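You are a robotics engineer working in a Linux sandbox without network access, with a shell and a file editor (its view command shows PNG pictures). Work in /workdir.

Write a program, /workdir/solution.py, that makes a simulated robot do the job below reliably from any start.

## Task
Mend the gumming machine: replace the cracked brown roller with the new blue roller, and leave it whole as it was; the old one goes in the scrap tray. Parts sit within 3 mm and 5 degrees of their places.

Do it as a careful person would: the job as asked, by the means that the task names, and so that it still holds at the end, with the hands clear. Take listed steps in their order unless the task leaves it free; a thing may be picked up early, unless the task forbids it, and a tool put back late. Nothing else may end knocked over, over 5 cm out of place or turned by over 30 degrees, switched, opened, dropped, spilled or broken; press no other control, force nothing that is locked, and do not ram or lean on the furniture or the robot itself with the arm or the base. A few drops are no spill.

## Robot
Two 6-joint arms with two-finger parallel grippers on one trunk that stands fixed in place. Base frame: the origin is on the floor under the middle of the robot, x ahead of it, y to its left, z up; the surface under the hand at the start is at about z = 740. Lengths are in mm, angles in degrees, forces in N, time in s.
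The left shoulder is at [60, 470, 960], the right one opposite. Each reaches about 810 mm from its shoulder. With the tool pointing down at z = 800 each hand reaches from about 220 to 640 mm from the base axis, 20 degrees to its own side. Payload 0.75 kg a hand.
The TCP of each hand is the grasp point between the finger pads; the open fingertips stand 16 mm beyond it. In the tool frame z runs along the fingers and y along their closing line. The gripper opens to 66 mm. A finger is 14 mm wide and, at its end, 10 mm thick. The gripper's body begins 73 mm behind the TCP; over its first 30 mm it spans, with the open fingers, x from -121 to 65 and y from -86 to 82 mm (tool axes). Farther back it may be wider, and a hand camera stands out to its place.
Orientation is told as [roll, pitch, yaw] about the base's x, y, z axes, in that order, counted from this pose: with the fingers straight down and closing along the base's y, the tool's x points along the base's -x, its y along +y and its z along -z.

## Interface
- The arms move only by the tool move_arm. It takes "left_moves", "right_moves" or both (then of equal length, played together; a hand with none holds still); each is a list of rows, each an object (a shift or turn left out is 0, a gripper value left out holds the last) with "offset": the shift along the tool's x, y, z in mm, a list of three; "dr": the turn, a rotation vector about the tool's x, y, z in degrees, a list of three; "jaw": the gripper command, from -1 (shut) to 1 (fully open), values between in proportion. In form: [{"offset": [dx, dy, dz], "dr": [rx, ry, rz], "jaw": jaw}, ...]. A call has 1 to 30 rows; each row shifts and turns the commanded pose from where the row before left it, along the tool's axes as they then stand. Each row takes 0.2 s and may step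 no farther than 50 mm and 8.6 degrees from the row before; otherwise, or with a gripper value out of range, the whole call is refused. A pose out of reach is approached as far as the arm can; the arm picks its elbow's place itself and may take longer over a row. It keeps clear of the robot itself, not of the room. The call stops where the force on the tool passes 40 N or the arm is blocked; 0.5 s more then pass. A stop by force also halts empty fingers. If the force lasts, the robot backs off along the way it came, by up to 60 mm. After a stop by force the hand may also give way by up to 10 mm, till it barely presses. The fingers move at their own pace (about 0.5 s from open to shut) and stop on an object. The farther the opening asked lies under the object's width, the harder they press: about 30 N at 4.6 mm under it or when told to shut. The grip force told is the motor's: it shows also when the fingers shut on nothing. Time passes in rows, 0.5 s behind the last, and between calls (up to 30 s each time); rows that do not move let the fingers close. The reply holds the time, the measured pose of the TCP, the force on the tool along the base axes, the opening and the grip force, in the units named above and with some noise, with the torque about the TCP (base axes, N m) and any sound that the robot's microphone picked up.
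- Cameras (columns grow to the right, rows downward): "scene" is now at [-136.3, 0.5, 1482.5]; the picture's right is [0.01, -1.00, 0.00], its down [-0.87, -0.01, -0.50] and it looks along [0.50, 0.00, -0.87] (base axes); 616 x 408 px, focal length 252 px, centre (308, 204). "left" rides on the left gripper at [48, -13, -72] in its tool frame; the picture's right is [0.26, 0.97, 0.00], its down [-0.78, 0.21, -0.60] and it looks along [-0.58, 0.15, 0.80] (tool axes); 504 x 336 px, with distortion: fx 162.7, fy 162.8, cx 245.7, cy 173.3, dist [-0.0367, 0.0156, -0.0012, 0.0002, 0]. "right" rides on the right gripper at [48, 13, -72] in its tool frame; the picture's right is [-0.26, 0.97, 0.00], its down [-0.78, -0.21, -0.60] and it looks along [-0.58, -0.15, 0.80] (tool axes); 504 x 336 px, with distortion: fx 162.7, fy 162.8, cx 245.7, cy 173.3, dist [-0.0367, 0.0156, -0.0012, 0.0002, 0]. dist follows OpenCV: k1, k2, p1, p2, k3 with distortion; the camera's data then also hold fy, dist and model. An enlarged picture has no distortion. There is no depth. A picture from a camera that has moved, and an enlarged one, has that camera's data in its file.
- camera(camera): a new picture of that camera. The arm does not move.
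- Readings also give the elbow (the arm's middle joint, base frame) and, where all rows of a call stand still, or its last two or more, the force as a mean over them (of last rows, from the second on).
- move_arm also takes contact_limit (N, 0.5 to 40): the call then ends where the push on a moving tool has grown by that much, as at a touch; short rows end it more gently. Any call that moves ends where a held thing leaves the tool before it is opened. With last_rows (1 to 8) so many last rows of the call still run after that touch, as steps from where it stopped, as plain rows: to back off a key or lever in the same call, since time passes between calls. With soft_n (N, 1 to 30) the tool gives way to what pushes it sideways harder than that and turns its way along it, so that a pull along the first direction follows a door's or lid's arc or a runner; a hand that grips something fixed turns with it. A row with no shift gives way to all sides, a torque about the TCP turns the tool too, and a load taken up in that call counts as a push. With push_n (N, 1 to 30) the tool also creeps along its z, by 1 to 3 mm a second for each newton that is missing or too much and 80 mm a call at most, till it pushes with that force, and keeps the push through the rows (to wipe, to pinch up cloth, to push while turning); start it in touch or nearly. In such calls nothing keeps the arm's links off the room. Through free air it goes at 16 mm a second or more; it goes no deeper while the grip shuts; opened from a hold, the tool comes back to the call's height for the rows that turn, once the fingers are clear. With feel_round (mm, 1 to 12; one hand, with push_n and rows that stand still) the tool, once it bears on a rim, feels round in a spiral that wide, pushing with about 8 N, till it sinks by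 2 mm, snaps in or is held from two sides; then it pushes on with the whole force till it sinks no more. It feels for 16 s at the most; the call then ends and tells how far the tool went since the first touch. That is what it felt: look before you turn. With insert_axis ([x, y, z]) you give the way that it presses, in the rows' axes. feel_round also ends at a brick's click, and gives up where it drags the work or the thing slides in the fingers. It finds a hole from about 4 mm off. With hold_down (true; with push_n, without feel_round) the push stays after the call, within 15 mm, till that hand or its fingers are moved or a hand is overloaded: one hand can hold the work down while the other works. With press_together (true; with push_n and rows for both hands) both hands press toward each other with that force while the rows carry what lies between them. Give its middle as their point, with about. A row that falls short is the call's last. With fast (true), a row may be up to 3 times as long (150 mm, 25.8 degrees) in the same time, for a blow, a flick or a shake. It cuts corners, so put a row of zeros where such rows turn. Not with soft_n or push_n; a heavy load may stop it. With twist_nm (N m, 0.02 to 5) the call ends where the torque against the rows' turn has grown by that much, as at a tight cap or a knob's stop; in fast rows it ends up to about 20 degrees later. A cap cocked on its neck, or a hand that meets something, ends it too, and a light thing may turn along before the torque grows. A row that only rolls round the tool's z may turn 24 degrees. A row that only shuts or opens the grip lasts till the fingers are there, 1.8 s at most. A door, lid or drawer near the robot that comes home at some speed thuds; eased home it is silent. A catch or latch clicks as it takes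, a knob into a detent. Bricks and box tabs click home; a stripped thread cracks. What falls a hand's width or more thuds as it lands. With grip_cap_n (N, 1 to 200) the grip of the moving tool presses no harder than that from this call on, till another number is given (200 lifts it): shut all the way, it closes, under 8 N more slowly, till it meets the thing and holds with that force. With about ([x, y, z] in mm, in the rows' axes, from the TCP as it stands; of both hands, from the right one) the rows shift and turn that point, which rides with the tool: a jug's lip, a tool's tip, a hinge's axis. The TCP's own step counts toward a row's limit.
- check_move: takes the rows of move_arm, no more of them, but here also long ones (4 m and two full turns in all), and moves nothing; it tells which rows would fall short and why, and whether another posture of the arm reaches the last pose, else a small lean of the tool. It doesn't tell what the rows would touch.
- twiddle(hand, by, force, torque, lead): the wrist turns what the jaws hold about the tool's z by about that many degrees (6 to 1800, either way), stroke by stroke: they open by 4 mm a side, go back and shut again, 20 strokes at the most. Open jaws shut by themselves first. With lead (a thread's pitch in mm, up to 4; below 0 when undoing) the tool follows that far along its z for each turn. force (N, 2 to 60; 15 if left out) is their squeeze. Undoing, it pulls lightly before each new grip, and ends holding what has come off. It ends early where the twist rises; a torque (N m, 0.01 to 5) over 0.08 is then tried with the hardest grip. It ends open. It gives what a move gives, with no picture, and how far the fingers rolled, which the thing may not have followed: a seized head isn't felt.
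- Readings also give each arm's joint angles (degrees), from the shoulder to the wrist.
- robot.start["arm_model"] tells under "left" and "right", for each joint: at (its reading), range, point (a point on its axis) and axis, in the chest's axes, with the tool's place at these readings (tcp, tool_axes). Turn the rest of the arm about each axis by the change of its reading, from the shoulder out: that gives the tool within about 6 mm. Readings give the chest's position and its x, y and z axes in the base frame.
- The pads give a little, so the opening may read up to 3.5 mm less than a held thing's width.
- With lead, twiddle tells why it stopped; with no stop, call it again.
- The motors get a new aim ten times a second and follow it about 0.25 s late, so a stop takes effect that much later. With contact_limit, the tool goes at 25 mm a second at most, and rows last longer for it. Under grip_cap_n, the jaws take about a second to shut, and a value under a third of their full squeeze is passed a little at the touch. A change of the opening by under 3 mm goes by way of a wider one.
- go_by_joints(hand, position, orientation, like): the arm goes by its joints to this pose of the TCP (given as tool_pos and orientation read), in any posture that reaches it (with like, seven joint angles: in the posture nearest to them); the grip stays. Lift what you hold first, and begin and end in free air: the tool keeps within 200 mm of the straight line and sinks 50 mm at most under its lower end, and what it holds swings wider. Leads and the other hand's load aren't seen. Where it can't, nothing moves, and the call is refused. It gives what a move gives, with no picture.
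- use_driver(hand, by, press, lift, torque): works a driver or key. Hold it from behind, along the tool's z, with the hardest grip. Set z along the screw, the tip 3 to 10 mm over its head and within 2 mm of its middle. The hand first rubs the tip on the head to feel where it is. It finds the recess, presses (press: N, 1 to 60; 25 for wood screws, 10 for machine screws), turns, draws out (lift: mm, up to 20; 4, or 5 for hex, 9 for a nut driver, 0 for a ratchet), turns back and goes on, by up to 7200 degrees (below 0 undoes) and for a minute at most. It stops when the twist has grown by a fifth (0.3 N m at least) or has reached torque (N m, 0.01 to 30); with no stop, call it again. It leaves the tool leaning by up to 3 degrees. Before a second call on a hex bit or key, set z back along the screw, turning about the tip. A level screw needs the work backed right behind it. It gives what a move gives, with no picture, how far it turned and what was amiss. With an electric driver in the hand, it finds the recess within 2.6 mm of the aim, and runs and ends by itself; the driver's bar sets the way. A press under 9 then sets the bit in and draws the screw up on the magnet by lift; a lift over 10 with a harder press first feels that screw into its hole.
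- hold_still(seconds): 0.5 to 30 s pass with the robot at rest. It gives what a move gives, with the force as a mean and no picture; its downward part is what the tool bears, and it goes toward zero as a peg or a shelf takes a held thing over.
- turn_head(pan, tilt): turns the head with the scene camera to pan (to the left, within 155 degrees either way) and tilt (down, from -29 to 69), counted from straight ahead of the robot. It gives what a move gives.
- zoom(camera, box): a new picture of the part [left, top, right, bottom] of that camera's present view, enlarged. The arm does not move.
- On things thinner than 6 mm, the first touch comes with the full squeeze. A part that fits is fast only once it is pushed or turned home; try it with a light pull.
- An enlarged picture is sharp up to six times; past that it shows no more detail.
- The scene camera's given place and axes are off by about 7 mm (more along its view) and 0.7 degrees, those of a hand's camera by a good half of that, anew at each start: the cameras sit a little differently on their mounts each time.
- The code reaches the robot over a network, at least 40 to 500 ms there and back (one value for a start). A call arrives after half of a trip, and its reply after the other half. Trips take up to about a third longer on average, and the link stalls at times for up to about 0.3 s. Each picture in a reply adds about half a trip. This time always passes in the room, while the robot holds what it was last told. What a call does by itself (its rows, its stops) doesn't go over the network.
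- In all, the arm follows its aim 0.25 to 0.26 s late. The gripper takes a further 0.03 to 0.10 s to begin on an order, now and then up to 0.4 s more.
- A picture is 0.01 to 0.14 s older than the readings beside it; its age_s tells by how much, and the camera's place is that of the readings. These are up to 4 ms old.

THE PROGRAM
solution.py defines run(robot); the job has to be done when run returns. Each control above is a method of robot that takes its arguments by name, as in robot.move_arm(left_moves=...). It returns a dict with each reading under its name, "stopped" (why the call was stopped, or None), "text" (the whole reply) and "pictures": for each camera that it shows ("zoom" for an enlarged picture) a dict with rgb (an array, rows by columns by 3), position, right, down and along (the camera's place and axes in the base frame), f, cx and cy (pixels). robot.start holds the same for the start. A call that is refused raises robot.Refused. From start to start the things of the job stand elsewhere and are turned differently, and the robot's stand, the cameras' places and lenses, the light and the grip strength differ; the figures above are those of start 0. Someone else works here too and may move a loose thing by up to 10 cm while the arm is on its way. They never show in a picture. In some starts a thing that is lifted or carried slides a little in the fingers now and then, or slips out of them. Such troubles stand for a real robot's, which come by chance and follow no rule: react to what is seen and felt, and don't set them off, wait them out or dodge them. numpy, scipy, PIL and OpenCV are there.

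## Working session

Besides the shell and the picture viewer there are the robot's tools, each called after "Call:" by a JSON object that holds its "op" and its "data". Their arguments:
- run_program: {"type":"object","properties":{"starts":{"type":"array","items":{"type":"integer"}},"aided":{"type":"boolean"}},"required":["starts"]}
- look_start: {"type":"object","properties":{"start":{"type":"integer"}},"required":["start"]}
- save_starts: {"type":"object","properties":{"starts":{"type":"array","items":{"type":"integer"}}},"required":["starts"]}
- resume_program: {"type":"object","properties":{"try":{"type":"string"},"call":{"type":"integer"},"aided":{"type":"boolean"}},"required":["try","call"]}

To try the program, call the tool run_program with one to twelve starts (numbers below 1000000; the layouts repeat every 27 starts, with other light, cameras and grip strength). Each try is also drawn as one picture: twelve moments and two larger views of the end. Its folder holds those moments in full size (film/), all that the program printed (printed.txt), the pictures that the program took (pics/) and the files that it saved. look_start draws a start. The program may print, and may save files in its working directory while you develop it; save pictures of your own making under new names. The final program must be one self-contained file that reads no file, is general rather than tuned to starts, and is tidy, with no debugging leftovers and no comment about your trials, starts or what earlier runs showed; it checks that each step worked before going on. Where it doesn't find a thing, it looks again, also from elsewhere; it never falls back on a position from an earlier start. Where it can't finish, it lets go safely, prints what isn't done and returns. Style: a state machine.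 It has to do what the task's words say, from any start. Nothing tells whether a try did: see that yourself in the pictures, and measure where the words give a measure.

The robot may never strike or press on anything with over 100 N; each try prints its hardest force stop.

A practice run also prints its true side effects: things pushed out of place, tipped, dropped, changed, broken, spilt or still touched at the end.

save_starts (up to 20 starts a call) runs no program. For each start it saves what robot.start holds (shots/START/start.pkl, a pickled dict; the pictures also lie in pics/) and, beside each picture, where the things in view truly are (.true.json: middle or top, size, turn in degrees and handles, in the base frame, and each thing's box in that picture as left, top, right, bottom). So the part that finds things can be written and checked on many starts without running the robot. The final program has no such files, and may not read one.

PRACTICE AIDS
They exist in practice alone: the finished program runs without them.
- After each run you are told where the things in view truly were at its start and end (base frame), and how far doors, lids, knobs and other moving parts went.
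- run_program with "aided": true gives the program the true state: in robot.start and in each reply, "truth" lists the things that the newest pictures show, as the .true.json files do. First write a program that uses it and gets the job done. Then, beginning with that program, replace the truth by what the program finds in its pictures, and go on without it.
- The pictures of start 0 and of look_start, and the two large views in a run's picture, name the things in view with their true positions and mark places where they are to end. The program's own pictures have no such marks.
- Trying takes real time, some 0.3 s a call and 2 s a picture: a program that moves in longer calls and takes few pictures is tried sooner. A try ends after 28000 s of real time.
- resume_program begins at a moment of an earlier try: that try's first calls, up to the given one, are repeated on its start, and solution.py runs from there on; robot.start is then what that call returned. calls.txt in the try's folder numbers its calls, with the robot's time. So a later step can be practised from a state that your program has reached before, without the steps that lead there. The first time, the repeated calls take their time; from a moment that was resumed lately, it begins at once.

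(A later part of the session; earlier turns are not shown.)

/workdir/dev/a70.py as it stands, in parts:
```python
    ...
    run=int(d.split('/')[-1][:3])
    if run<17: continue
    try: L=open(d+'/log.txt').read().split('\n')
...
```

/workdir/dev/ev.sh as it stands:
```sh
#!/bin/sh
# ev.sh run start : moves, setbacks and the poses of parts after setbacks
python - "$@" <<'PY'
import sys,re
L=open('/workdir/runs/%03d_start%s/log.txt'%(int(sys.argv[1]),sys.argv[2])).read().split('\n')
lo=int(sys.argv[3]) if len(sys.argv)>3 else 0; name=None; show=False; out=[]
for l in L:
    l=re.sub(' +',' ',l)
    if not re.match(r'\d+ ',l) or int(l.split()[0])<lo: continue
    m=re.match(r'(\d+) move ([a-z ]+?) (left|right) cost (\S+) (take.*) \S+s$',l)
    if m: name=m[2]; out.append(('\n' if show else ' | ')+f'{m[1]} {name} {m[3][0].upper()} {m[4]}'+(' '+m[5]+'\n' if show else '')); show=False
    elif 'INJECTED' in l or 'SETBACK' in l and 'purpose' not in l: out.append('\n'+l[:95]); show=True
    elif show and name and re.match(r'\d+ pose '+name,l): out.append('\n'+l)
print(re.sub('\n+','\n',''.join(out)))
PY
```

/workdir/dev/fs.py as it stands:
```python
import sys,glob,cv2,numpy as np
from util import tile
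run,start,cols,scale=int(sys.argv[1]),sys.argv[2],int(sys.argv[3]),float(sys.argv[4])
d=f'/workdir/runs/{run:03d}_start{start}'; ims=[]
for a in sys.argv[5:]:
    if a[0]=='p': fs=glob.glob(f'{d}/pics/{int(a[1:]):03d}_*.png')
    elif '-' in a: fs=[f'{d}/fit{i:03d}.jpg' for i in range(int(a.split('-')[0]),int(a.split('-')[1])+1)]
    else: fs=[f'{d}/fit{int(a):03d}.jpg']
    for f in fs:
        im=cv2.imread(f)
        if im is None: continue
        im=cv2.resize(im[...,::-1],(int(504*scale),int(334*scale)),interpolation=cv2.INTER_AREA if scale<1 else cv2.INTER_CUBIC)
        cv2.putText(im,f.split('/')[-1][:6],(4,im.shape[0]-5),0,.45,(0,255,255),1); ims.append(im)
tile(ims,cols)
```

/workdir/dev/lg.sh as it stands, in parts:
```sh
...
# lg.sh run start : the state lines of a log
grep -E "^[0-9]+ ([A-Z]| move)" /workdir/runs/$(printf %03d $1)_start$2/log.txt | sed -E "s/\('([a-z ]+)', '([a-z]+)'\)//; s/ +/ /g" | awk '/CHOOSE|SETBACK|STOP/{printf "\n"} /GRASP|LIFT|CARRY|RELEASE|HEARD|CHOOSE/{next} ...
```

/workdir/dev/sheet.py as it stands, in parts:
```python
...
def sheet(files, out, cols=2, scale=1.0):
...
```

Call:
{"op": "run_program", "data": {"starts": [113,123,126,137,138,139,140,141,142,143,144,145], "aided": true}}

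```text
start 113: the program ran to its end; ended at 797 s after 527 calls; force stops 0; side effects: none; picture: runs/027_start113/film.png
truly, at the start (base frame, mm): new blue roller middle [327.0, 170.0, 766.0], turned 96.0 degrees; steel roller middle [452.0, -55.0, 819.0], turned -90.0 degrees; gum pipe middle [452.0, -55.0, 853.0], turned -90.0 degrees; keeper cap middle [452.0, 50.0, 874.0], turned -90.0 degrees; keeper cap middle [452.0, -160.0, 874.0], turned -90.0 degrees; cracked brown roller middle [452.0, -55.0, 786.0], turned -90.0 degrees; scrap top [507.0, -305.0, 744.0], turned -89.0 degrees; scrap tray middle [507.0, -305.0, 757.0], turned -89.0 degrees; roller rest middle [399.0, 278.0, 750.0], turned -91.0 degrees; test plate middle [377.0, -533.0, 749.0], turned -90.0 degrees; head clamp bar middle [502.0, -533.0, 746.0], turned -90.0 degrees
truly, at the end (base frame, mm): new blue roller middle [452.0, -56.0, 786.0], turned -90.0 degrees; steel roller middle [452.0, -54.0, 818.0], turned 90.0 degrees; gum pipe middle [452.0, -55.0, 853.0], turned -90.0 degrees; keeper cap middle [452.0, 50.0, 874.0], turned -90.0 degrees; keeper cap middle [452.0, -160.0, 874.0], turned -90.0 degrees; cracked brown roller middle [502.0, -305.0, 762.0], turned -179.0 degrees; scrap top [508.0, -305.0, 744.0], turned -89.0 degrees; test plate middle [377.0, -533.0, 749.0], turned -90.0 degrees; roller rest middle [399.0, 278.0, 750.0], turned -91.0 degrees; head clamp bar middle [502.0, -533.0, 746.0], turned -90.0 degrees; scrap tray middle [508.0, -305.0, 757.0], turned -89.0 degrees
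The machine is whole again with the blue roller in it, and the brown one is in the scrap tray.
calls 527 cpu 194

start 123: the program ran to its end; ended at 1055 s after 583 calls; force stops 0; side effects: none; picture: runs/027_start123/film.png
truly, at the start (base frame, mm): new blue roller middle [343.0, -39.0, 761.0], turned -117.0 degrees; steel roller middle [452.0, -155.0, 819.0], turned -90.0 degrees; gum pipe middle [452.0, -155.0, 853.0], turned -90.0 degrees; keeper cap middle [452.0, -50.0, 874.0], turned -90.0 degrees; keeper cap middle [452.0, -260.0, 874.0], turned -90.0 degrees; cracked brown roller middle [452.0, -155.0, 786.0], turned -90.0 degrees; scrap top [440.0, -378.0, 744.0], turned -94.0 degrees; scrap tray middle [440.0, -378.0, 757.0], turned -94.0 degrees; roller rest middle [443.0, 118.0, 750.0], turned -106.0 degrees; test plate middle [377.0, -633.0, 749.0], turned -90.0 degrees; head clamp bar middle [502.0, -633.0, 746.0], turned -90.0 degrees
truly, at the end (base frame, mm): new blue roller middle [452.0, -154.0, 786.0], turned -90.0 degrees; steel roller middle [452.0, -155.0, 818.0], turned -90.0 degrees; gum pipe middle [452.0, -154.0, 853.0], turned -90.0 degrees; keeper cap middle [452.0, -50.0, 874.0], turned -90.0 degrees; keeper cap middle [452.0, -260.0, 874.0], turned -90.0 degrees; cracked brown roller middle [444.0, -363.0, 762.0], turned -3.0 degrees; scrap top [441.0, -377.0, 744.0], turned -93.0 degrees; scrap tray middle [441.0, -377.0, 757.0], turned -93.0 degrees; test plate middle [377.0, -633.0, 749.0], turned -90.0 degrees
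reach: the brown roller isn't where it was
The machine is whole again with the blue roller in it, and the brown one is in the scrap tray.
calls 583 cpu 380

start 126: the program ran to its end; ended at 1116 s after 568 calls; force stops 0; side effects: none; picture: runs/027_start126/film.png
truly, at the start (base frame, mm): new blue roller middle [454.0, 225.0, 767.0], turned 24.0 degrees; steel roller middle [452.0, -5.0, 819.0], turned -90.0 degrees; gum pipe middle [452.0, -5.0, 853.0], turned -90.0 degrees; keeper cap middle [452.0, 100.0, 874.0], turned -90.0 degrees; keeper cap middle [452.0, -110.0, 874.0], turned -90.0 degrees; cracked brown roller middle [452.0, -5.0, 786.0], turned -90.0 degrees; scrap top [500.0, -231.0, 744.0], turned -92.0 degrees; roller rest middle [470.0, 246.0, 750.0], turned -73.0 degrees; scrap tray middle [500.0, -231.0, 757.0], turned -92.0 degrees
truly, at the end (base frame, mm): new blue roller middle [452.0, -5.0, 786.0], turned -90.0 degrees; steel roller middle [452.0, -4.0, 818.0], turned -90.0 degrees; gum pipe middle [452.0, -4.0, 853.0], turned -90.0 degrees; keeper cap middle [452.0, 100.0, 874.0], turned -90.0 degrees; keeper cap middle [452.0, -110.0, 874.0], turned -90.0 degrees; cracked brown roller middle [498.0, -228.0, 762.0], turned 178.0 degrees; scrap top [501.0, -231.0, 744.0], turned -92.0 degrees; test plate middle [377.0, -483.0, 749.0], turned -90.0 degrees; head clamp bar middle [502.0, -483.0, 746.0], turned -90.0 degrees
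The machine is whole again with the blue roller in it, and the brown one is in the scrap tray.
calls 568 cpu 222

start 137: the program ran to its end; ended at 1012 s after 555 calls; force stops 0; side effects: none; picture: runs/027_start137/film.png
truly, at the start (base frame, mm): new blue roller middle [388.0, 254.0, 770.0], turned -106.0 degrees; steel roller middle [452.0, -55.0, 819.0], turned -90.0 degrees; gum pipe middle [452.0, -55.0, 853.0], turned -90.0 degrees; keeper cap middle [452.0, 50.0, 874.0], turned -90.0 degrees; keeper cap middle [452.0, -160.0, 874.0], turned -90.0 degrees; cracked brown roller middle [452.0, -55.0, 786.0], turned -90.0 degrees; scrap top [426.0, -293.0, 744.0], turned -91.0 degrees; roller rest middle [460.0, 232.0, 750.0], turned -106.0 degrees; scrap tray middle [426.0, -293.0, 757.0], turned -91.0 degrees; leaflet middle [747.0, 53.0, 873.0], turned -86.0 degrees
truly, at the end (base frame, mm): new blue roller middle [452.0, -54.0, 786.0], turned -90.0 degrees; steel roller middle [452.0, -55.0, 819.0], turned -90.0 degrees; gum pipe middle [452.0, -55.0, 853.0], turned -90.0 degrees; keeper cap middle [452.0, 50.0, 874.0], turned -91.0 degrees; keeper cap middle [452.0, -160.0, 874.0], turned -90.0 degrees; cracked brown roller middle [425.0, -287.0, 762.0], turned 178.0 degrees; scrap top [426.0, -293.0, 744.0], turned -91.0 degrees; test plate middle [377.0, -533.0, 749.0], turned -90.0 degrees; scrap tray middle [426.0, -293.0, 757.0], turned -91.0 degrees; head clamp bar middle [502.0, -533.0, 746.0], turned -90.0 degrees; roller rest middle [460.0, 232.0, 750.0], turned -106.0 degrees
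The machine is whole again with the blue roller in it, and the brown one is in the scrap tray.
calls 555 cpu 197

start 138: the program ran to its end; ended at 831 s after 524 calls; force stops 0; side effects: none; picture: runs/027_start138/film.png
truly, at the start (base frame, mm): new blue roller middle [400.0, 179.0, 767.0], turned 27.0 degrees; steel roller middle [452.0, -105.0, 819.0], turned -90.0 degrees; gum pipe middle [452.0, -105.0, 853.0], turned -90.0 degrees; keeper cap middle [452.0, 0.0, 874.0], turned -90.0 degrees; keeper cap middle [452.0, -210.0, 874.0], turned -90.0 degrees; cracked brown roller middle [452.0, -105.0, 786.0], turned -90.0 degrees; scrap top [442.0, -386.0, 744.0], turned -92.0 degrees; scrap tray middle [442.0, -386.0, 757.0], turned -92.0 degrees; head clamp bar middle [502.0, -583.0, 746.0], turned -90.0 degrees; test plate middle [377.0, -583.0, 749.0], turned -90.0 degrees; roller rest middle [463.0, 178.0, 750.0], turned -79.0 degrees; tail clamp bar middle [557.0, -605.0, 747.0], turned -90.0 degrees; leaflet middle [750.0, -160.0, 873.0], turned -98.0 degrees
truly, at the end (base frame, mm): new blue roller middle [452.0, -105.0, 786.0], turned 90.0 degrees; steel roller middle [452.0, -104.0, 818.0], turned -90.0 degrees; gum pipe middle [452.0, -106.0, 853.0], turned -90.0 degrees; keeper cap middle [452.0, 0.0, 874.0], turned -90.0 degrees; keeper cap middle [452.0, -210.0, 874.0], turned -90.0 degrees; cracked brown roller middle [438.0, -382.0, 762.0], turned 178.0 degrees; scrap top [441.0, -386.0, 744.0], turned -92.0 degrees; test plate middle [377.0, -583.0, 749.0], turned -90.0 degrees; scrap tray middle [441.0, -386.0, 757.0], turned -92.0 degrees; head clamp bar middle [502.0, -583.0, 746.0], turned -90.0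 degrees
The machine is whole again with the blue roller in it, and the brown one is in the scrap tray.
calls 524 cpu 195

start 139: the program ran to its end; ended at 855 s after 568 calls; force stops 0; side effects: none; picture: runs/027_start139/film.png
truly, at the start (base frame, mm): new blue roller middle [360.0, 60.0, 758.0], turned 78.0 degrees; steel roller middle [452.0, -55.0, 819.0], turned -90.0 degrees; gum pipe middle [452.0, -55.0, 853.0], turned -90.0 degrees; keeper cap middle [452.0, 50.0, 874.0], turned -90.0 degrees; keeper cap middle [452.0, -160.0, 874.0], turned -90.0 degrees; cracked brown roller middle [452.0, -55.0, 786.0], turned -90.0 degrees; scrap top [552.0, -324.0, 744.0], turned -89.0 degrees; roller rest middle [423.0, 267.0, 750.0], turned -75.0 degrees; scrap tray middle [552.0, -324.0, 757.0], turned -89.0 degrees; test plate middle [377.0, -533.0, 749.0], turned -90.0 degrees
truly, at the end (base frame, mm): new blue roller middle [452.0, -55.0, 786.0], turned -90.0 degrees; steel roller middle [452.0, -56.0, 818.0], turned -90.0 degrees; gum pipe middle [452.0, -55.0, 853.0], turned -90.0 degrees; keeper cap middle [452.0, 50.0, 874.0], turned -90.0 degrees; keeper cap middle [452.0, -160.0, 874.0], turned -90.0 degrees; cracked brown roller middle [549.0, -318.0, 762.0], turned -179.0 degrees; scrap top [553.0, -323.0, 744.0], turned -89.0 degrees; test plate middle [377.0, -533.0, 749.0], turned -90.0 degrees; head clamp bar middle [502.0, -533.0, 746.0], turned -90.0 degrees; roller rest middle [422.0, 268.0, 750.0], turned -75.0 degrees
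The machine is whole again with the blue roller in it, and the brown one is in the scrap tray.
calls 568 cpu 195

start 140: the program ran to its end; ended at 834 s after 573 calls; force stops 0; side effects: none; picture: runs/027_start140/film.png
truly, at the start (base frame, mm): new blue roller middle [327.0, 170.0, 766.0], turned 96.0 degrees; steel roller middle [452.0, -55.0, 819.0], turned -90.0 degrees; gum pipe middle [452.0, -55.0, 853.0], turned -90.0 degrees; keeper cap middle [452.0, 50.0, 874.0], turned -90.0 degrees; keeper cap middle [452.0, -160.0, 874.0], turned -90.0 degrees; cracked brown roller middle [452.0, -55.0, 786.0], turned -90.0 degrees; scrap top [506.0, -305.0, 744.0], turned -89.0 degrees; roller rest middle [399.0, 278.0, 750.0], turned -91.0 degrees; leaflet middle [688.0, 50.0, 873.0], turned -81.0 degrees
truly, at the end (base frame, mm): new blue roller middle [452.0, -55.0, 786.0], turned -90.0 degrees; steel roller middle [452.0, -54.0, 818.0], turned 90.0 degrees; gum pipe middle [452.0, -55.0, 853.0], turned -90.0 degrees; keeper cap middle [452.0, 50.0, 874.0], turned -90.0 degrees; keeper cap middle [452.0, -160.0, 874.0], turned -90.0 degrees; cracked brown roller middle [503.0, -306.0, 762.0], turned -179.0 degrees; scrap top [507.0, -305.0, 744.0], turned -89.0 degrees; test plate middle [377.0, -533.0, 749.0], turned -90.0 degrees; roller rest middle [398.0, 278.0, 750.0], turned -91.0 degrees; head clamp bar middle [502.0, -533.0, 746.0], turned -90.0 degrees; scrap tray middle [507.0, -305.0, 757.0], turned -89.0 degrees; tail clamp bar middle [557.0, -555.0, 747.0], turned -90.0 degrees
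The machine is whole again with the blue roller in it, and the brown one is in the scrap tray.
calls 573 cpu 194

start 141: the program ran to its end; ended at 858 s after 556 calls; force stops 0; side effects: none; picture: runs/027_start141/film.png
truly, at the start (base frame, mm): new blue roller middle [363.0, 107.0, 758.0], turned -107.0 degrees; steel roller middle [452.0, -5.0, 819.0], turned -90.0 degrees; gum pipe middle [452.0, -5.0, 853.0], turned -90.0 degrees; keeper cap middle [452.0, 100.0, 874.0], turned -90.0 degrees; keeper cap middle [452.0, -110.0, 874.0], turned -90.0 degrees; cracked brown roller middle [452.0, -5.0, 786.0], turned -90.0 degrees; scrap top [446.0, -234.0, 744.0], turned -96.0 degrees; scrap tray middle [446.0, -234.0, 757.0], turned -96.0 degrees; roller rest middle [423.0, 299.0, 750.0], turned -83.0 degrees; test plate middle [377.0, -483.0, 749.0], turned -90.0 degrees
truly, at the end (base frame, mm): new blue roller middle [452.0, -5.0, 786.0], turned 90.0 degrees; steel roller middle [452.0, -5.0, 819.0], turned -90.0 degrees; gum pipe middle [452.0, -5.0, 853.0], turned -90.0 degrees; keeper cap middle [452.0, 100.0, 874.0], turned -90.0 degrees; keeper cap middle [452.0, -110.0, 874.0], turned -90.0 degrees; cracked brown roller middle [442.0, -232.0, 762.0], turned 174.0 degrees; scrap top [447.0, -233.0, 744.0], turned -96.0 degrees; test plate middle [377.0, -483.0, 749.0], turned -90.0 degrees; head clamp bar middle [502.0, -483.0, 746.0], turned -90.0 degrees; roller rest middle [422.0, 299.0, 750.0], turned -83.0 degrees; scrap tray middle [447.0, -233.0, 757.0], turned -96.0 degrees; tail clamp bar middle [557.0, -505.0, 747.0], turned -90.0 degrees
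The machine is whole again with the blue roller in it, and the brown one is in the scrap tray.
calls 556 cpu 186

start 142: the program ran to its end; ended at 914 s after 600 calls; force stops 0; side effects: none; picture: runs/027_start142/film.png
truly, at the start (base frame, mm): new blue roller middle [328.0, 79.0, 758.0], turned -72.0 degrees; steel roller middle [452.0, -55.0, 819.0], turned -90.0 degrees; gum pipe middle [452.0, -55.0, 853.0], turned -90.0 degrees; keeper cap middle [452.0, 50.0, 874.0], turned -90.0 degrees; keeper cap middle [452.0, -160.0, 874.0], turned -90.0 degrees; cracked brown roller middle [452.0, -55.0, 786.0], turned -90.0 degrees; scrap top [475.0, -286.0, 744.0], turned -83.0 degrees; roller rest middle [465.0, 182.0, 750.0], turned -97.0 degrees; scrap tray middle [475.0, -286.0, 757.0], turned -83.0 degrees
truly, at the end (base frame, mm): new blue roller middle [452.0, -56.0, 786.0], turned -90.0 degrees; steel roller middle [452.0, -56.0, 818.0], turned -90.0 degrees; gum pipe middle [452.0, -55.0, 853.0], turned -90.0 degrees; keeper cap middle [452.0, 50.0, 875.0], turned -89.0 degrees; keeper cap middle [452.0, -160.0, 874.0], turned -90.0 degrees; cracked brown roller middle [469.0, -274.0, 762.0], turned -173.0 degrees; scrap top [475.0, -286.0, 744.0], turned -83.0 degrees; test plate middle [377.0, -533.0, 749.0], turned -90.0 degrees; head clamp bar middle [502.0, -533.0, 746.0], turned -90.0 degrees; scrap tray middle [475.0, -286.0, 757.0], turned -83.0 degrees
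The machine is whole again with the blue roller in it, and the brown one is in the scrap tray.
calls 600 cpu 211

start 143: the program ran to its end; ended at 1013 s after 541 calls; force stops 0; side effects: none; picture: runs/027_start143/film.png
truly, at the start (base frame, mm): new blue roller middle [351.0, 90.0, 758.0], turned 107.0 degrees; steel roller middle [452.0, 45.0, 819.0], turned -90.0 degrees; gum pipe middle [452.0, 45.0, 853.0], turned -90.0 degrees; keeper cap middle [452.0, 150.0, 874.0], turned -90.0 degrees; keeper cap middle [452.0, -60.0, 874.0], turned -90.0 degrees; cracked brown roller middle [452.0, 45.0, 786.0], turned -90.0 degrees; scrap top [416.0, -224.0, 744.0], turned -92.0 degrees; scrap tray middle [416.0, -224.0, 757.0], turned -92.0 degrees; roller rest middle [437.0, 373.0, 750.0], turned -80.0 degrees; test plate middle [377.0, -433.0, 749.0], turned -90.0 degrees; head clamp bar middle [502.0, -433.0, 746.0], turned -90.0 degrees; leaflet middle [767.0, 82.0, 873.0], turned -81.0 degrees
truly, at the end (base frame, mm): new blue roller middle [452.0, 46.0, 786.0], turned 90.0 degrees; steel roller middle [452.0, 45.0, 819.0], turned -90.0 degrees; gum pipe middle [452.0, 44.0, 853.0], turned -90.0 degrees; keeper cap middle [452.0, 150.0, 874.0], turned -91.0 degrees; keeper cap middle [452.0, -60.0, 874.0], turned -90.0 degrees; cracked brown roller middle [419.0, -225.0, 762.0], turned -2.0 degrees; scrap top [416.0, -223.0, 744.0], turned -92.0 degrees; test plate middle [377.0, -433.0, 749.0], turned -90.0 degrees; roller rest middle [434.0, 373.0, 750.0], turned -80.0 degrees; head clamp bar middle [502.0, -433.0, 746.0], turned -90.0 degrees; scrap tray middle [416.0, -223.0, 757.0], turned -92.0 degrees; tail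 clamp bar middle [557.0, -455.0, 747.0], turned -90.0 degrees
The machine is whole again with the blue roller in it, and the brown one is in the scrap tray.
calls 541 cpu 181

start 144: the program ran to its end; ended at 846 s after 548 calls; force stops 0; side effects: none; picture: runs/027_start144/film.png
truly, at the start (base frame, mm): new blue roller middle [425.0, 198.0, 767.0], turned -18.0 degrees; steel roller middle [452.0, -55.0, 819.0], turned -90.0 degrees; gum pipe middle [452.0, -55.0, 853.0], turned -90.0 degrees; keeper cap middle [452.0, 50.0, 874.0], turned -90.0 degrees; keeper cap middle [452.0, -160.0, 874.0], turned -90.0 degrees; cracked brown roller middle [452.0, -55.0, 786.0], turned -90.0 degrees; scrap top [517.0, -299.0, 744.0], turned -107.0 degrees; roller rest middle [446.0, 228.0, 750.0], turned -108.0 degrees; scrap tray middle [517.0, -299.0, 757.0], turned -107.0 degrees; test plate middle [377.0, -533.0, 749.0], turned -90.0 degrees; head clamp bar middle [502.0, -533.0, 746.0], turned -90.0 degrees; leaflet middle [756.0, 42.0, 873.0], turned -92.0 degrees
truly, at the end (base frame, mm): new blue roller middle [452.0, -55.0, 786.0], turned -90.0 degrees; steel roller middle [452.0, -54.0, 818.0], turned -90.0 degrees; gum pipe middle [452.0, -55.0, 853.0], turned -90.0 degrees; keeper cap middle [452.0, 50.0, 874.0], turned -91.0 degrees; keeper cap middle [452.0, -160.0, 874.0], turned -90.0 degrees; cracked brown roller middle [515.0, -299.0, 762.0], turned 163.0 degrees; scrap top [518.0, -299.0, 744.0], turned -107.0 degrees; test plate middle [377.0, -533.0, 749.0], turned -90.0 degrees; head clamp bar middle [502.0, -533.0, 746.0], turned -90.0 degrees
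The machine is whole again with the blue roller in it, and the brown one is in the scrap tray.
calls 548 cpu 199

start 145: the program ran to its end; ended at 846 s after 562 calls; force stops 0; side effects: none; picture: runs/027_start145/film.png
truly, at the start (base frame, mm): new blue roller middle [397.0, 302.0, 767.0], turned -15.0 degrees; steel roller middle [452.0, -5.0, 819.0], turned -90.0 degrees; gum pipe middle [452.0, -5.0, 853.0], turned -90.0 degrees; keeper cap middle [452.0, 100.0, 874.0], turned -90.0 degrees; keeper cap middle [452.0, -110.0, 874.0], turned -90.0 degrees; cracked brown roller middle [452.0, -5.0, 786.0], turned -90.0 degrees; scrap top [492.0, -292.0, 744.0], turned -87.0 degrees; roller rest middle [433.0, 293.0, 750.0], turned -112.0 degrees; scrap tray middle [492.0, -292.0, 757.0], turned -87.0 degrees; leaflet middle [695.0, 55.0, 873.0], turned -92.0 degrees; test plate middle [377.0, -483.0, 749.0], turned -90.0 degrees
truly, at the end (base frame, mm): new blue roller middle [451.0, -5.0, 786.0], turned -90.0 degrees; steel roller middle [452.0, -4.0, 818.0], turned -90.0 degrees; gum pipe middle [452.0, -4.0, 853.0], turned -90.0 degrees; keeper cap middle [452.0, 100.0, 874.0], turned -90.0 degrees; keeper cap middle [452.0, -110.0, 874.0], turned -90.0 degrees; cracked brown roller middle [489.0, -291.0, 762.0], turned -177.0 degrees; scrap top [492.0, -291.0, 744.0], turned -87.0 degrees; test plate middle [377.0, -483.0, 749.0], turned -90.0 degrees; head clamp bar middle [502.0, -483.0, 746.0], turned -90.0 degrees; roller rest middle [432.0, 293.0, 750.0], turned -112.0 degrees; scrap tray middle [492.0, -291.0, 757.0], turned -87.0 degrees
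The machine is whole again with the blue roller in it, and the brown one is in the scrap tray.
calls 562 cpu 207
```

```bash
cd /workdir/dev; sed -i 's/if run<17/if run<27/' a70.py; python a70.py; for s in 113 123 126 137 138 139 140 141 142 143 144 145; do echo -n "$s: "; ./ev.sh 27 $s; echo -n "    inserts: "; grep -E "INSERT" /workdir/runs/027_start$s/log.txt | sed -E "s/.*\('([a-z]+) ?([a-z]?).*/\1\2/" | uniq -c | tr -s ' \n' ' '; echo; done
```

```text
7 [4.8 4.4 4.2 3.1 1.5 1.3 1.3]
5 27 144 185 st r [-98.3  -0.2  15.4] [ 4.6 -1.5] miss [ 1.7 -0.3  2.9  0.3 -0.  -0.1] lean [90.  0.  8.]
4 27 140 191 st l [-168.5  119.4   16.5] [-3.4 -2.8] miss [ 1.5 -0.5  2.9  0.2 -0.2 -0.2] lean [90.2 -0.2 15.6]
4 27 123 190 st r [ -38.7 -330.4   14.4] [-1.6  3.9] miss [ 1.3 -0.3  3.  -0.4 -0.3  0.1] lean [-0.  0.  0.]
3 27 138 187 st r [-99.2   0.3  14.7] [-3.  -0.6] miss [0.8 0.3 3.  0.1 0.2 0.1] lean [90.  0.  8.]
1 27 145 186 st l [-98.9  29.3  14. ] [1.  1.1] miss [ 1.2 -0.5  3.1 -0.5 -0.3 -0. ] lean [-90.   0.  -8.]
1 27 113 187 st l [-170.   121.1   16.1] [-0.1 -1.3] miss [-0.1  1.1  3.   0.4 -0.1 -0.1] lean [90.2  0.1 15.9]
1 27 126 190 st r [-98.9   0.1  16.6] [ 0.4 -1.2] miss [ 1.2  0.1  3.   0.3  0.3 -0. ] lean [90.  0.  8.]
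113:  | 18 left cap L 1.6 | 54 right cap R 2.1 | 91 pipe R 4.0 | 131 steel roller L 13.2 | 163 steel roller L 25.6 | 187 brown roller R 1.6 | 249 blue roller L 7.3 | 323 steel roller R 2.5 | 387 pipe R 1.7 | 394 pipe R 2.9 | 441 left cap L 0.4 | 487 right cap R 0.0
    inserts:  1 bluer 1 steelr 1 pipe 1 leftc 1 rightc 
123:  | 18 left cap R 2.5 | 55 right cap R 3.0 | 90 pipe R 11.1 | 136 steel roller R 22.0 | 190 brown roller R 2.6 | 273 brown roller R 4.2
277 SETBACK the brown roller isn't where it was
313 blue roller R 4.4 take [-113.6 106.3 20.8 63.1 4.6 9.2] put [ 0. -10.1 46.7 89.7 0. 8. ]
 | 384 steel roller R 4.3 | 438 pipe R 2.7 | 491 left cap R 0.4 | 538 right cap R 0.7
    inserts:  1 bluer 1 steelr 1 pipe 1 leftc 1 rightc 
126:  | 18 left cap L 3.7 | 56 right cap R 1.4 | 94 pipe R 7.0 | 121 pipe R 8.1 | 138 steel roller R 17.0 | 190 brown roller R 3.4 | 252 blue roller L 5.3 | 323 steel roller L 3.5 | 383 pipe R 2.8 | 397 pipe R 2.9 | 458 left cap L 0.7 | 507 right cap R 0.0
    inserts:  1 bluer 1 steelr 1 pipe 1 leftc 1 rightc 
137:  | 18 left cap L 1.8 | 59 right cap R 2.0 | 93 pipe R 4.0 | 133 steel roller L 13.5 | 185 brown roller R 2.7 | 248 blue roller L 3.7 | 320 steel roller L 8.1 | 410 pipe R 2.0 | 462 left cap L 0.4 | 509 right cap R 0.0
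    inserts:  1 bluer 1 steelr 1 pipe 1 leftc 1 rightc 
138:  | 18 left cap L 4.1 | 57 right cap R 3.8 | 98 pipe R 7.5 | 137 steel roller R 12.3 | 187 brown roller R 2.1 | 250 blue roller L 9.6 | 315 steel roller R 2.1 | 378 pipe R 2.6 | 430 left cap L 0.8 | 478 right cap R 0.3
    inserts:  1 bluer 1 steelr 1 pipe 1 leftc 1 rightc 
139:  | 18 left cap L 3.1 | 56 right cap R 3.0 | 88 pipe R 4.8 | 128 steel roller L 6.8 | 183 brown roller R 1.6 | 242 blue roller L 7.1 | 253 blue roller L 7.6 | 294 blue roller L 4.0 | 365 steel roller L 8.1 | 432 pipe R 2.2 | 480 left cap L 1.2 | 521 right cap R 0.6
    inserts:  1 bluer 1 steelr 1 pipe 1 leftc 1 rightc 
140:  | 18 left cap L 1.6 | 55 right cap R 2.6 | 95 pipe R 3.9 | 135 steel roller L 13.1 | 167 steel roller L 30.9 | 191 brown roller R 1.7 | 256 blue roller L 6.1 | 331 steel roller R 2.5 | 394 pipe R 1.6 | 475 left cap L 0.6 | 528 right cap R 0.0
    inserts:  1 bluer 1 steelr 2 pipe 1 leftc 1 rightc 
141:  | 18 left cap L 2.9 | 55 right cap R 1.7 | 95 pipe R 8.9 | 138 steel roller L 4.6 | 175 steel roller L 5.3 | 197 brown roller R 3.7 | 257 blue roller L 16.0 | 337 steel roller L 4.5 | 402 pipe L 3.0 | 456 left cap L 0.9 | 519 right cap R 0.0
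    inserts:  1 bluer 1 steelr 1 pipe 1 leftc 1 rightc 
142:  | 18 left cap L 2.9 | 58 right cap R 1.7 | 96 pipe R 5.9 | 137 steel roller L 15.9 | 190 brown roller R 1.8 | 256 blue roller R 6.4 | 266 blue roller R 5.6 | 342 steel roller L 12.9 | 412 pipe R 1.8 | 509 left cap L 0.4 | 555 right cap R 0.0
    inserts:  1 bluer 1 steelr 3 pipe 1 leftc 1 rightc 
143:  | 18 left cap L 2.2 | 53 right cap R 1.5 | 93 pipe L 6.8 | 136 steel roller L 3.0 | 190 brown roller R 5.1 | 256 blue roller R 6.5 | 331 steel roller L 1.9 | 385 pipe L 2.6 | 440 left cap L 0.3 | 494 right cap R 0.8
    inserts:  1 bluer 1 steelr 1 pipe 1 leftc 1 rightc 
144:  | 18 left cap R 3.7 | 61 right cap R 3.9 | 94 pipe R 7.4 | 134 steel roller R 12.1 | 185 brown roller R 1.4 | 247 blue roller L 10.4 | 336 steel roller R 2.3 | 404 pipe R 2.9 | 452 left cap R 1.6 | 497 right cap R 0.8
    inserts:  1 bluer 1 steelr 1 pipe 1 leftc 1 rightc 
145:  | 18 left cap L 1.6 | 61 right cap R 3.0 | 98 pipe R 7.3 | 137 steel roller L 18.7 | 186 brown roller R 3.6 | 251 blue roller L 5.1 | 343 steel roller R 3.5 | 407 pipe R 3.3 | 464 left cap L 0.4 | 518 right cap R 0.3
    inserts:  1 bluer 1 steelr 1 pipe 1 leftc 1 rightc 
```

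```bash
cd /workdir/dev; awk '$1>=250 && $1<=313' /workdir/runs/027_start123/log.txt | grep -E "brown|[A-Z]{4}|tray" | grep -v "nudge" | cut -c1-190 | awk '{ if ($2=="fit") { split($0,a," sc "); split(a[2],b," "); if (b[1]+0>0.4 || ++n%8==0) print } else print }' | head -70; echo;  awk '$1>=131 && $1<=163' /workdir/runs/027_start113/log.txt | grep -vE "nudge|creep|pose" | cut -c1-200
```

```text
250   fit [112] brown roller sc 0.29 bro0.29/124 bra0.12/18 x [ -1.4 -15.2  -3.1   1.8  -9.9] err[32.3 -3.5 -3.1  0.9] 0.4s
251   fit [120] brown roller sc 0.12 bro0.12/109 bra0.00/21 x [ 2.1 -1.3  0.9  6.9 -9.2] err[-82.2  23.6  48.   20.9] 0.4s
251   fit [128] brown roller sc 0.15 bro0.16/99 bra0.01/11 x [ 6.8 26.   3.8  6.1 -9.7] err[-57.6  27.5  59.9  11.5] 0.5s
252   fit [136] brown roller sc 0.10 bro0.10/94 bra0.20/23 x [-4.7 37.9 -7.   8.5 -1.5] err[ 15.   20.8  41.  -13.2] 0.5s
252   fit [144] brown roller sc 0.24 bro0.24/107 bra0.00/14 x [-4.4 30.8 -1.1  1.  14.8] err[24.2 15.8 35.9  9.8] 0.4s
252   pose tray [ -13.9 -224.5    0. ] -92.7 err[-2.9 -2.5  0.6]
252 SEARCH ('brown roller', 'right')
255   fit [157] brown roller sc 0.27 bro0.28/65 bra0.00/9 x [15.3 -3.5  5.5 -2.8  4.3] err[-71.6 549.8  54.5 -34.1] 0.3s
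256   fit [165] brown roller sc 0.13 bro0.13/61 bra0.45/15 x [-1.5 -0.2 -0.1  0.1  0.2] err[ 22.1  74.4  47.8 -63.2] 0.3s
256   fit [173] brown roller sc 0.13 bro0.14/58 bra0.51/12 x [-2.8 -2.8  7.3 12.1 -0.3] err[ 22.9  69.1  53.7 -64.2] 0.4s
257   fit [181] brown roller sc 0.33 bro0.34/78 bra0.00/6 x [15.8 -3.5  4.6 -0.2 -1.1] err[-10.8 533.7  52.6 -12.7] 0.4s
257   fit [189] brown roller sc 0.28 bro0.28/96 bra0.00/12 x [16.2  6.2  4.9  0.7 -0.4] err[-15.6 537.1  48.6 -31.8] 0.4s
258   fit [197] brown roller sc 0.13 bro0.13/49 bra0.00/12 x [ 1.2  5.6 -3.   9.5  2. ] err[ 40.3  38.9  -3.  -62.1] 0.4s
262   fit [205] brown roller sc 0.04 bro0.04/77 bra0.05/20 x [ 2.9  3.4 -1.8  2.1 -0. ] err[  7.6  20.1  48.7 -13.6] 0.3s
262   fit [213] brown roller sc 0.16 bro0.17/129 bra0.24/24 x [ 8.3 -9.   3.9 -6.3  7.9] err[22.1 21.6 48.3 -4.5] 0.4s
263   fit [221] brown roller sc 0.26 bro0.26/100 bra0.02/11 x [ 3.  24.1 -0.8  0.4 -3.8] err[-35.2  27.8  47.2  -0.5] 0.3s
263   fit [229] brown roller sc 0.28 bro0.29/85 bra0.00/6 x [ 2.2 23.2  1.1 -0.3 -1.9] err[-37.5  27.9  40.4  -0.7] 0.4s
264   fit [237] brown roller sc 0.05 bro0.06/49 bra0.16/14 x [-12.    4.2   1.1  -1.8 -11.1] err[58.8 23.6 46.4 -9.3] 0.3s
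264   fit [245] brown roller sc 0.08 bro0.09/89 bra0.08/11 x [ 2.5 -1.1  0.3  0.6 -2.6] err[65.4  5.8 30.3 15.8] 0.3s
265   fit [253] brown roller sc 0.16 bro0.16/78 bra0.13/10 x [-9.1 18.6 -0.4  4.3 -2.7] err[ 23.2 -87.5  -0.4   8.1] 0.3s
269   fit [261] brown roller sc 0.08 bro0.08/61 bra0.09/19 x [ -2.3 -11.9   4.3   7.9   2.8] err[ -6.9 440.2  44.4 -21. ] 0.4s
269   fit [269] brown roller sc 0.15 bro0.15/95 bra0.10/19 x [ -8.3 -15.    2.7   4.6  -1.3] err[ -5.6 434.7  45.2 -19.9] 0.4s
270   fit [277] brown roller sc 0.10 bro0.10/111 bra0.01/18 x [-13.2 -22.9   1.2   0.3   3. ] err[-37.8 444.1  49.2  -8.7] 0.4s
270   fit [285] brown roller sc 0.17 bro0.17/93 bra0.00/9 x [-16.5  15.7   3.3  -1.4   0.7] err[-71.7 446.7  41.3   1.9] 0.4s
271   fit [290] brown roller sc 0.44 bro0.67/4 x [-17.9  -0.    0.7   0.1  -1.5] err[-62.4 130.2  48.6 -79.1] 0.4s
271   fit [294] brown roller sc 0.00 bro0.00/11 x [-8.8  9.1 -3.3  4.2  0.4] err[-46.8  58.6  -3.3 -78.8] 0.3s
271   fit [302] brown roller sc 0.56 bro0.75/6 x [ 1.1  0.  -0.  -0.  -0.1] err[-60.1 104.5  32.  -79. ] 0.2s
273 CHOOSE 
273  move brown roller right cost 4.2 take [-71.9 -76.3  46.5  97.7   3.4 -24.4] put [  14.1 -225.7   26.7   -2.7    0.     0. ] 0.1s
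273 REACH ('brown roller', 'right')
277   fit [304] brown roller sc 0.42 mac0.61/143 bro0.01/67 bra0.00/4 x [-0.  -0.  -0.   0.2 -0.2 -0.1 -0.2 -0.1 -0.1 -0.2  0.1] err[-60.2 104.4  31.9 -78.9] 0.6s
277   fit [305] brown roller sc 0.42 mac0.60/150 bro0.02/65 bra0.00/5 x [ 0.  -0.  -0.1  0.1 -0.1 -0.  -4.6 -0.2  0.2 -0.2  0.3] err[-64.6 103.8  32.2 -78.6] 0.6s
277   fit [306] brown roller sc 0.42 mac0.61/146 bro0.02/67 bra0.00/5 x [ 0.  -0.1 -0.1  0.1 -0.2 -0.1 -2.3 -0.1  0.1 -0.1  0.3] err[-62.3 104.2  32.  -78.6] 0.7s
277   fit [307] brown roller sc 0.44 mac0.60/187 bro0.00/66 bra0.00/5 x [ 0.   0.1  0.1  0.   0.3 -0.4 -1.5 -0.  -0.  -0.1  1.3] err[-61.5 104.3  31.9 -77.5] 0.6s
277 SETBACK the brown roller isn't where it was
277 RECOVER ('brown roller', 'right')
281 SURVEY 
283   fit [308] tray sc 0.71 tra0.72/76 x [ 1.3  0.  -0.5] err[-2.9 -3.8  0.1] 0.4s
284   fit [310] brown roller sc 0.43 bro0.44/129 bra0.25/22 x [ 8.6 -2.4  1.  -0.1 -3.4] err[-2.9  0.4  1.  -0. ] 0.6s
284   fit [311] brown roller sc 0.16 bro0.17/112 bra0.13/16 x [  8.3 -10.1   2.4   2.7  -4.3] err[-43.4  21.   44.3  17.2] 0.5s
284   fit [316] brown roller sc 0.43 bro0.44/129 bra0.25/22 x [ 8.5 -2.4  1.  -0.1 -3.4] err[-2.9  0.4  1.  -0.1] 0.5s
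284   fit [320] brown roller sc 0.36 bro0.36/121 bra0.15/23 x [ 5.8  0.   3.2 11.4  2.6] err[-36.9  26.2  51.   -3.9] 0.5s
285   fit [328] brown roller sc 0.24 bro0.24/134 bra0.10/24 x [ -2.1 -17.7  -3.6   2.1  -9.7] err[14.8  5.9 14.4  1.1] 0.5s
286   fit [336] brown roller sc 0.33 bro0.33/119 bra0.12/19 x [  2.5  16.8   2.1  -0.6 -11.1] err[-31.5   2.5   2.1  -0.3] 0.4s
286   fit [344] brown roller sc 0.14 bro0.14/109 bra0.00/21 x [ 2.1 -1.2  0.9  6.7 -9.4] err[-82.2  23.7  48.1  20.6] 0.5s
287   fit [352] brown roller sc 0.09 bro0.09/63 bra0.16/14 x [  8.7  23.4 -11.9   7.2   0.3] err[ 31.5  33.   45.3 -17.1] 0.4s
287   fit [360] brown roller sc 0.13 bro0.13/92 bra0.27/19 x [-11.6  43.9  -7.    5.9  -2.5] err[  7.5  15.6  41.  -14.2] 0.5s
287   pose tray [ -13.9 -225.8    0. ] -93.3 err[-2.9 -3.8  0.1]
287 SEARCH ('brown roller', 'right')
290   fit [373] brown roller sc 0.20 bro0.21/72 bra0.00/14 x [14.7  4.2  4.5 -3.   4.9] err[-78.  553.5  50.9 -24.3] 0.4s
291   fit [381] brown roller sc 0.21 bro0.21/65 bra0.00/5 x [15.6 -4.7  4.7 -0.4 -1.2] err[ 16.9 550.9   4.7 -12.9] 0.4s
291   fit [389] brown roller sc 0.26 bro0.28/37 bra0.00/4 x [16.1 -1.   4.6  0.5 -0.9] err[-13.9 534.9  52.   -2.4] 0.3s
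292   fit [397] brown roller sc 0.14 bro0.14/59 bra0.28/19 x [  0.4 -49.5   7.5  19.6  -1.5] err[ 31.2  53.7  73.3 -65.8] 0.3s
292   fit [405] brown roller sc 0.04 bro0.04/50 bra0.00/15 x [ -6.  -28.    1.5   3.7   4.6] err[ 16.7  71.8  66.7 -58.9] 0.3s
293   fit [413] brown roller sc 0.23 bro0.24/66 bra0.00/8 x [-9.   1.  -1.3 -0.3 -3. ] err[-18.2 416.   22.7 -14.7] 0.4s
297   fit [421] brown roller sc 0.04 bro0.04/82 bra0.00/11 x [11.8  6.6 -0.8  1.2  8.3] err[26.  22.2 -0.8 -3.3] 0.4s
297   fit [429] brown roller sc 0.11 bro0.12/83 bra0.24/20 x [ 0.1  0.2 -1.  -1.2  1.3] err[  9.5  16.   47.4 -11.4] 0.4s
298   fit [437] brown roller sc 0.15 bro0.15/117 bra0.39/17 x [-4.  22.2  2.1  2.4 -1.3] err[-39.9  35.   58.2   3.6] 0.4s
298   fit [445] brown roller sc 0.29 bro0.29/102 bra0.02/12 x [ 3.1 24.  -0.7  0.7 -3.9] err[-35.7  27.3  47.3  -0.6] 0.4s
299   fit [453] brown roller sc 0.08 bro0.08/64 bra0.32/7 x [ 4.5 18.6  6.6  5.5  5.6] err[ 10.2 -79.7  48.2   5.6] 0.3s
299   fit [461] brown roller sc 0.20 bro0.23/15 x [ 7.2 -0.6  2.1  2.7 -5.6] err[-10.3 -81.3  50.  -17. ] 0.3s
300   fit [469] brown roller sc 0.09 bro0.09/123 bra0.15/18 x [-4.9 18.6 -3.2  5.1 12. ] err[ 33.1  -3.8  26.8 -29.7] 0.5s
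304   fit [477] brown roller sc 0.11 bro0.12/88 bra0.16/13 x [-6.9  1.   1.  -0.7 -2.9] err[ -5.7 422.5   1.  -14.5] 0.4s
304   fit [485] brown roller sc 0.18 bro0.19/57 bra0.29/17 x [ -2.5 -13.5   4.7   7.5   1.9] err[ -5.6 439.   43.7 -22.1] 0.4s
305   fit [493] brown roller sc 0.15 bro0.15/88 bra0.00/18 x [-10.3 -22.    1.5   9.1   2.8] err[-40.6 445.1  41.6 -14.7] 0.4s
305   fit [501] brown roller sc 0.12 bro0.13/112 bra0.11/19 x [-14.8  15.7   2.3   0.7   2.3] err[-74.1 449.9  44.5  -3. ] 0.4s
306   fit [509] brown roller sc 0.13 bro0.14/99 bra0.26/14 x [-11.3   7.9   1.1  -1.4  -3.5] err[ 27.4 415.1  17.1 -15.2] 0.5s
307   fit [517] brown roller sc 0.19 bro0.20/32 bra0.39/6 x [ -0.1 -14.9   7.1  -1.6   0.5] err[ 51.7 -65.2   7.1 -71.1] 0.4s
307   fit [525] brown roller sc 0.07 bro0.07/55 bra0.22/9 x [-2.  -5.6 -3.4 -6.9  3.2] err[ 24.3  44.5  41.9 -72.4] 0.4s
311   fit [531] brown roller sc 0.53 bro0.54/114 bra0.24/20 x [-15.2  -8.1  -1.6   3.6  -4.7] err[-2.6  0.1 -1.6 -1.4] 0.5s

131   fit [53] pipe sc 0.88 pip0.89/167 x [ 1.  -3.9  0.3] err[-0.1 -0.   0.  -0.1] 0.4s
131   fit [54] left cap sc 0.61 lef0.70/14 x [-0.1  0.1  0. ] err[-0.5 -0.9  0.   0.5] 0.3s
131   fit [55] right cap sc 0.57 rig0.65/13 x [-0.1  0.2 -0. ] err[-0.3 -0.8  0.  -0.3] 0.2s
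131 CHOOSE 
131  move steel roller left cost 13.2 take [ -2.6  -0.7  84.8 -89.5  23.  -16. ] put [ 22.1 331.1  31.8 -90.3  -0.2 -16. ] 5.7s
131 REACH ('steel roller', 'left')
133   fit [56] machine sc 0.68 ste0.78/46 mac0.66/109 bro0.57/15 x [ 0.4 -0.1 -0.5  0.1 -0.3  0. ]  0.7s
136   fit [57] machine sc 0.64 ste0.77/50 mac0.61/124 bro0.53/21 x [-0.1  0.1 -0.1 -0.  -0.1  0. ]  0.6s
138   fit [58] machine sc 0.65 ste0.71/48 mac0.65/123 bro0.55/20 x [-0.2  0.9  0.7  0.4  1.1  0.2]  0.7s
138 GRASP ('steel roller', 'left')
142 LIFT ('steel roller', 'left')
158 CARRY ('steel roller', 'left')
161   fit [59] steel roller sc 0.45 res0.29/61 ste0.60/34 mac0.52/71 bro0.43/11 bra0.08/6 x [ 0.2  0.2  0.1 -0.4 -0.1 -0.2 -0.1  0.3  0.9 -0.1 -0.1  0.2 -0.3  0.1] err[0.2 0.4 0.4 0. ] 0.8s
161   fit [60] steel roller sc 0.45 res0.29/61 ste0.59/34 mac0.54/72 bro0.44/11 bra0.07/6 x [ 0.1  0.3  0.  -0.2 -0.1 -0.1 -0.1  0.6  0.9 -0.1 -0.1  0.3  0.4  0.1] err[ 0.3  0.8  0.4 -0. ] 0.8s
161   fit [61] steel roller sc 0.45 res0.29/61 ste0.60/34 mac0.52/71 bro0.43/11 bra0.08/6 x [ 0.2  0.2  0.1 -0.4 -0.1 -0.2 -0.1  0.3  0.9 -0.1 -0.1  0.2 -0.3  0.1] err[0.2 0.4 0.4 0. ] 0.8s
161   fit [62] steel roller sc 0.46 res0.29/61 ste0.61/35 mac0.55/71 bro0.47/11 bra0.10/6 x [ 0.1  0.2  0.  -0.1 -0.1 -0.1 -0.4  1.7  0.2  0.1 -0.2  0.4  0.9  0. ] err[ 0.6  0.2 -0.2 -0.2] 0.7s
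161 SURVEY 
163   fit [63] tray sc 0.71 tra0.73/61 x [0. 0. 0.] err[-0.4 -1.4 -0.4] 0.1s
163   fit [64] rest sc 0.69 res0.70/107 x [ 0.1 -0.   0. ] err[  0.2  -0.2 -10.    0.3] 0.2s
163   fit [65] blue roller sc 0.62 blu0.67/21 bra0.67/8 x [-0.1  0.   0. ] err[0.5 0.5 0.3 0. ] 0.1s
163   fit [66] pipe sc 0.69 pip0.71/59 x [-0.7 -0.1  0.1] err[-0.8 -0.1  0.  -0. ] 0.1s
163   fit [67] left cap sc 0.59 lef0.68/14 x [-0.  0.  0.] err[-0.5 -0.9  0.   0.5] 0.1s
163   fit [68] right cap sc 0.55 rig0.63/13 x [-0.2  0.1 -0. ] err[-0.5 -0.7  0.  -0.3] 0.1s
163 CHOOSE 
163  move steel roller left cost 25.6 take [-118.2  280.9  192.8  -90.1    0.9  -17.2] put [-169.6  119.7   21.3   90.2    0.1   15.9] 4.7s
163 CARRY ('steel roller', 'left')
```

```bash
cd /workdir/dev; python fs.py 27 123 2 1.0 308 310 302 531; cp ../pics/sheet.png ../pics/a.png; python fs.py 27 113 2 1.0 59 62; python -c "
import cv2,numpy as np
a=cv2.imread('/workdir/pics/a.png');b=cv2.imread('/workdir/pics/sheet.png');cv2.imwrite('/workdir/pics/sheet.png',np.vstack([a,b]))"
python - <<'E'
import glob,re,numpy as np
out=[]
for d in sorted(glob.glob('/workdir/runs/02[3-9]_start*')):
    st=0
    for l in open(d+'/log.txt'):
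        if "RELEASE ('brown" in l: st=1
        m=st and re.match(r'\d+   fit \[.*?\] brown roller sc \S+ bro(\S+)/(\d+) ?(bra\S+)?',l)
        if m: out.append((float(m[1]),d[-12:],m[2],m[3])); st=0
out.sort(); print(len(out),out[:14], np.median([o[0] for o in out]))
E
```

```text
59 [(0.05, '026_start115', '130', 'bra0.06/23'), (0.39, '/024_start96', '128', 'bra0.20/23'), (0.44, '026_start124', '130', 'bra0.13/23'), (0.44, '027_start138', '129', 'bra0.10/23'), (0.45, '026_start123', '129', 'bra0.25/22'), (0.46, '/024_start67', '130', 'bra0.13/23'), (0.46, '/024_start69', '129', 'bra0.25/23'), (0.46, '025_start115', '131', 'bra0.12/23'), (0.46, '027_start123', '128', 'bra0.25/22'), (0.48, '/023_start55', '118', 'bra0.19/21'), (0.48, '/023_start61', '131', 'bra0.11/23'), (0.48, '/023_start65', '128', 'bra0.10/23'), (0.48, '024_start108', '132', 'bra0.27/22'), (0.48, '027_start139', '133', 'bra0.24/24')] 0.56
```

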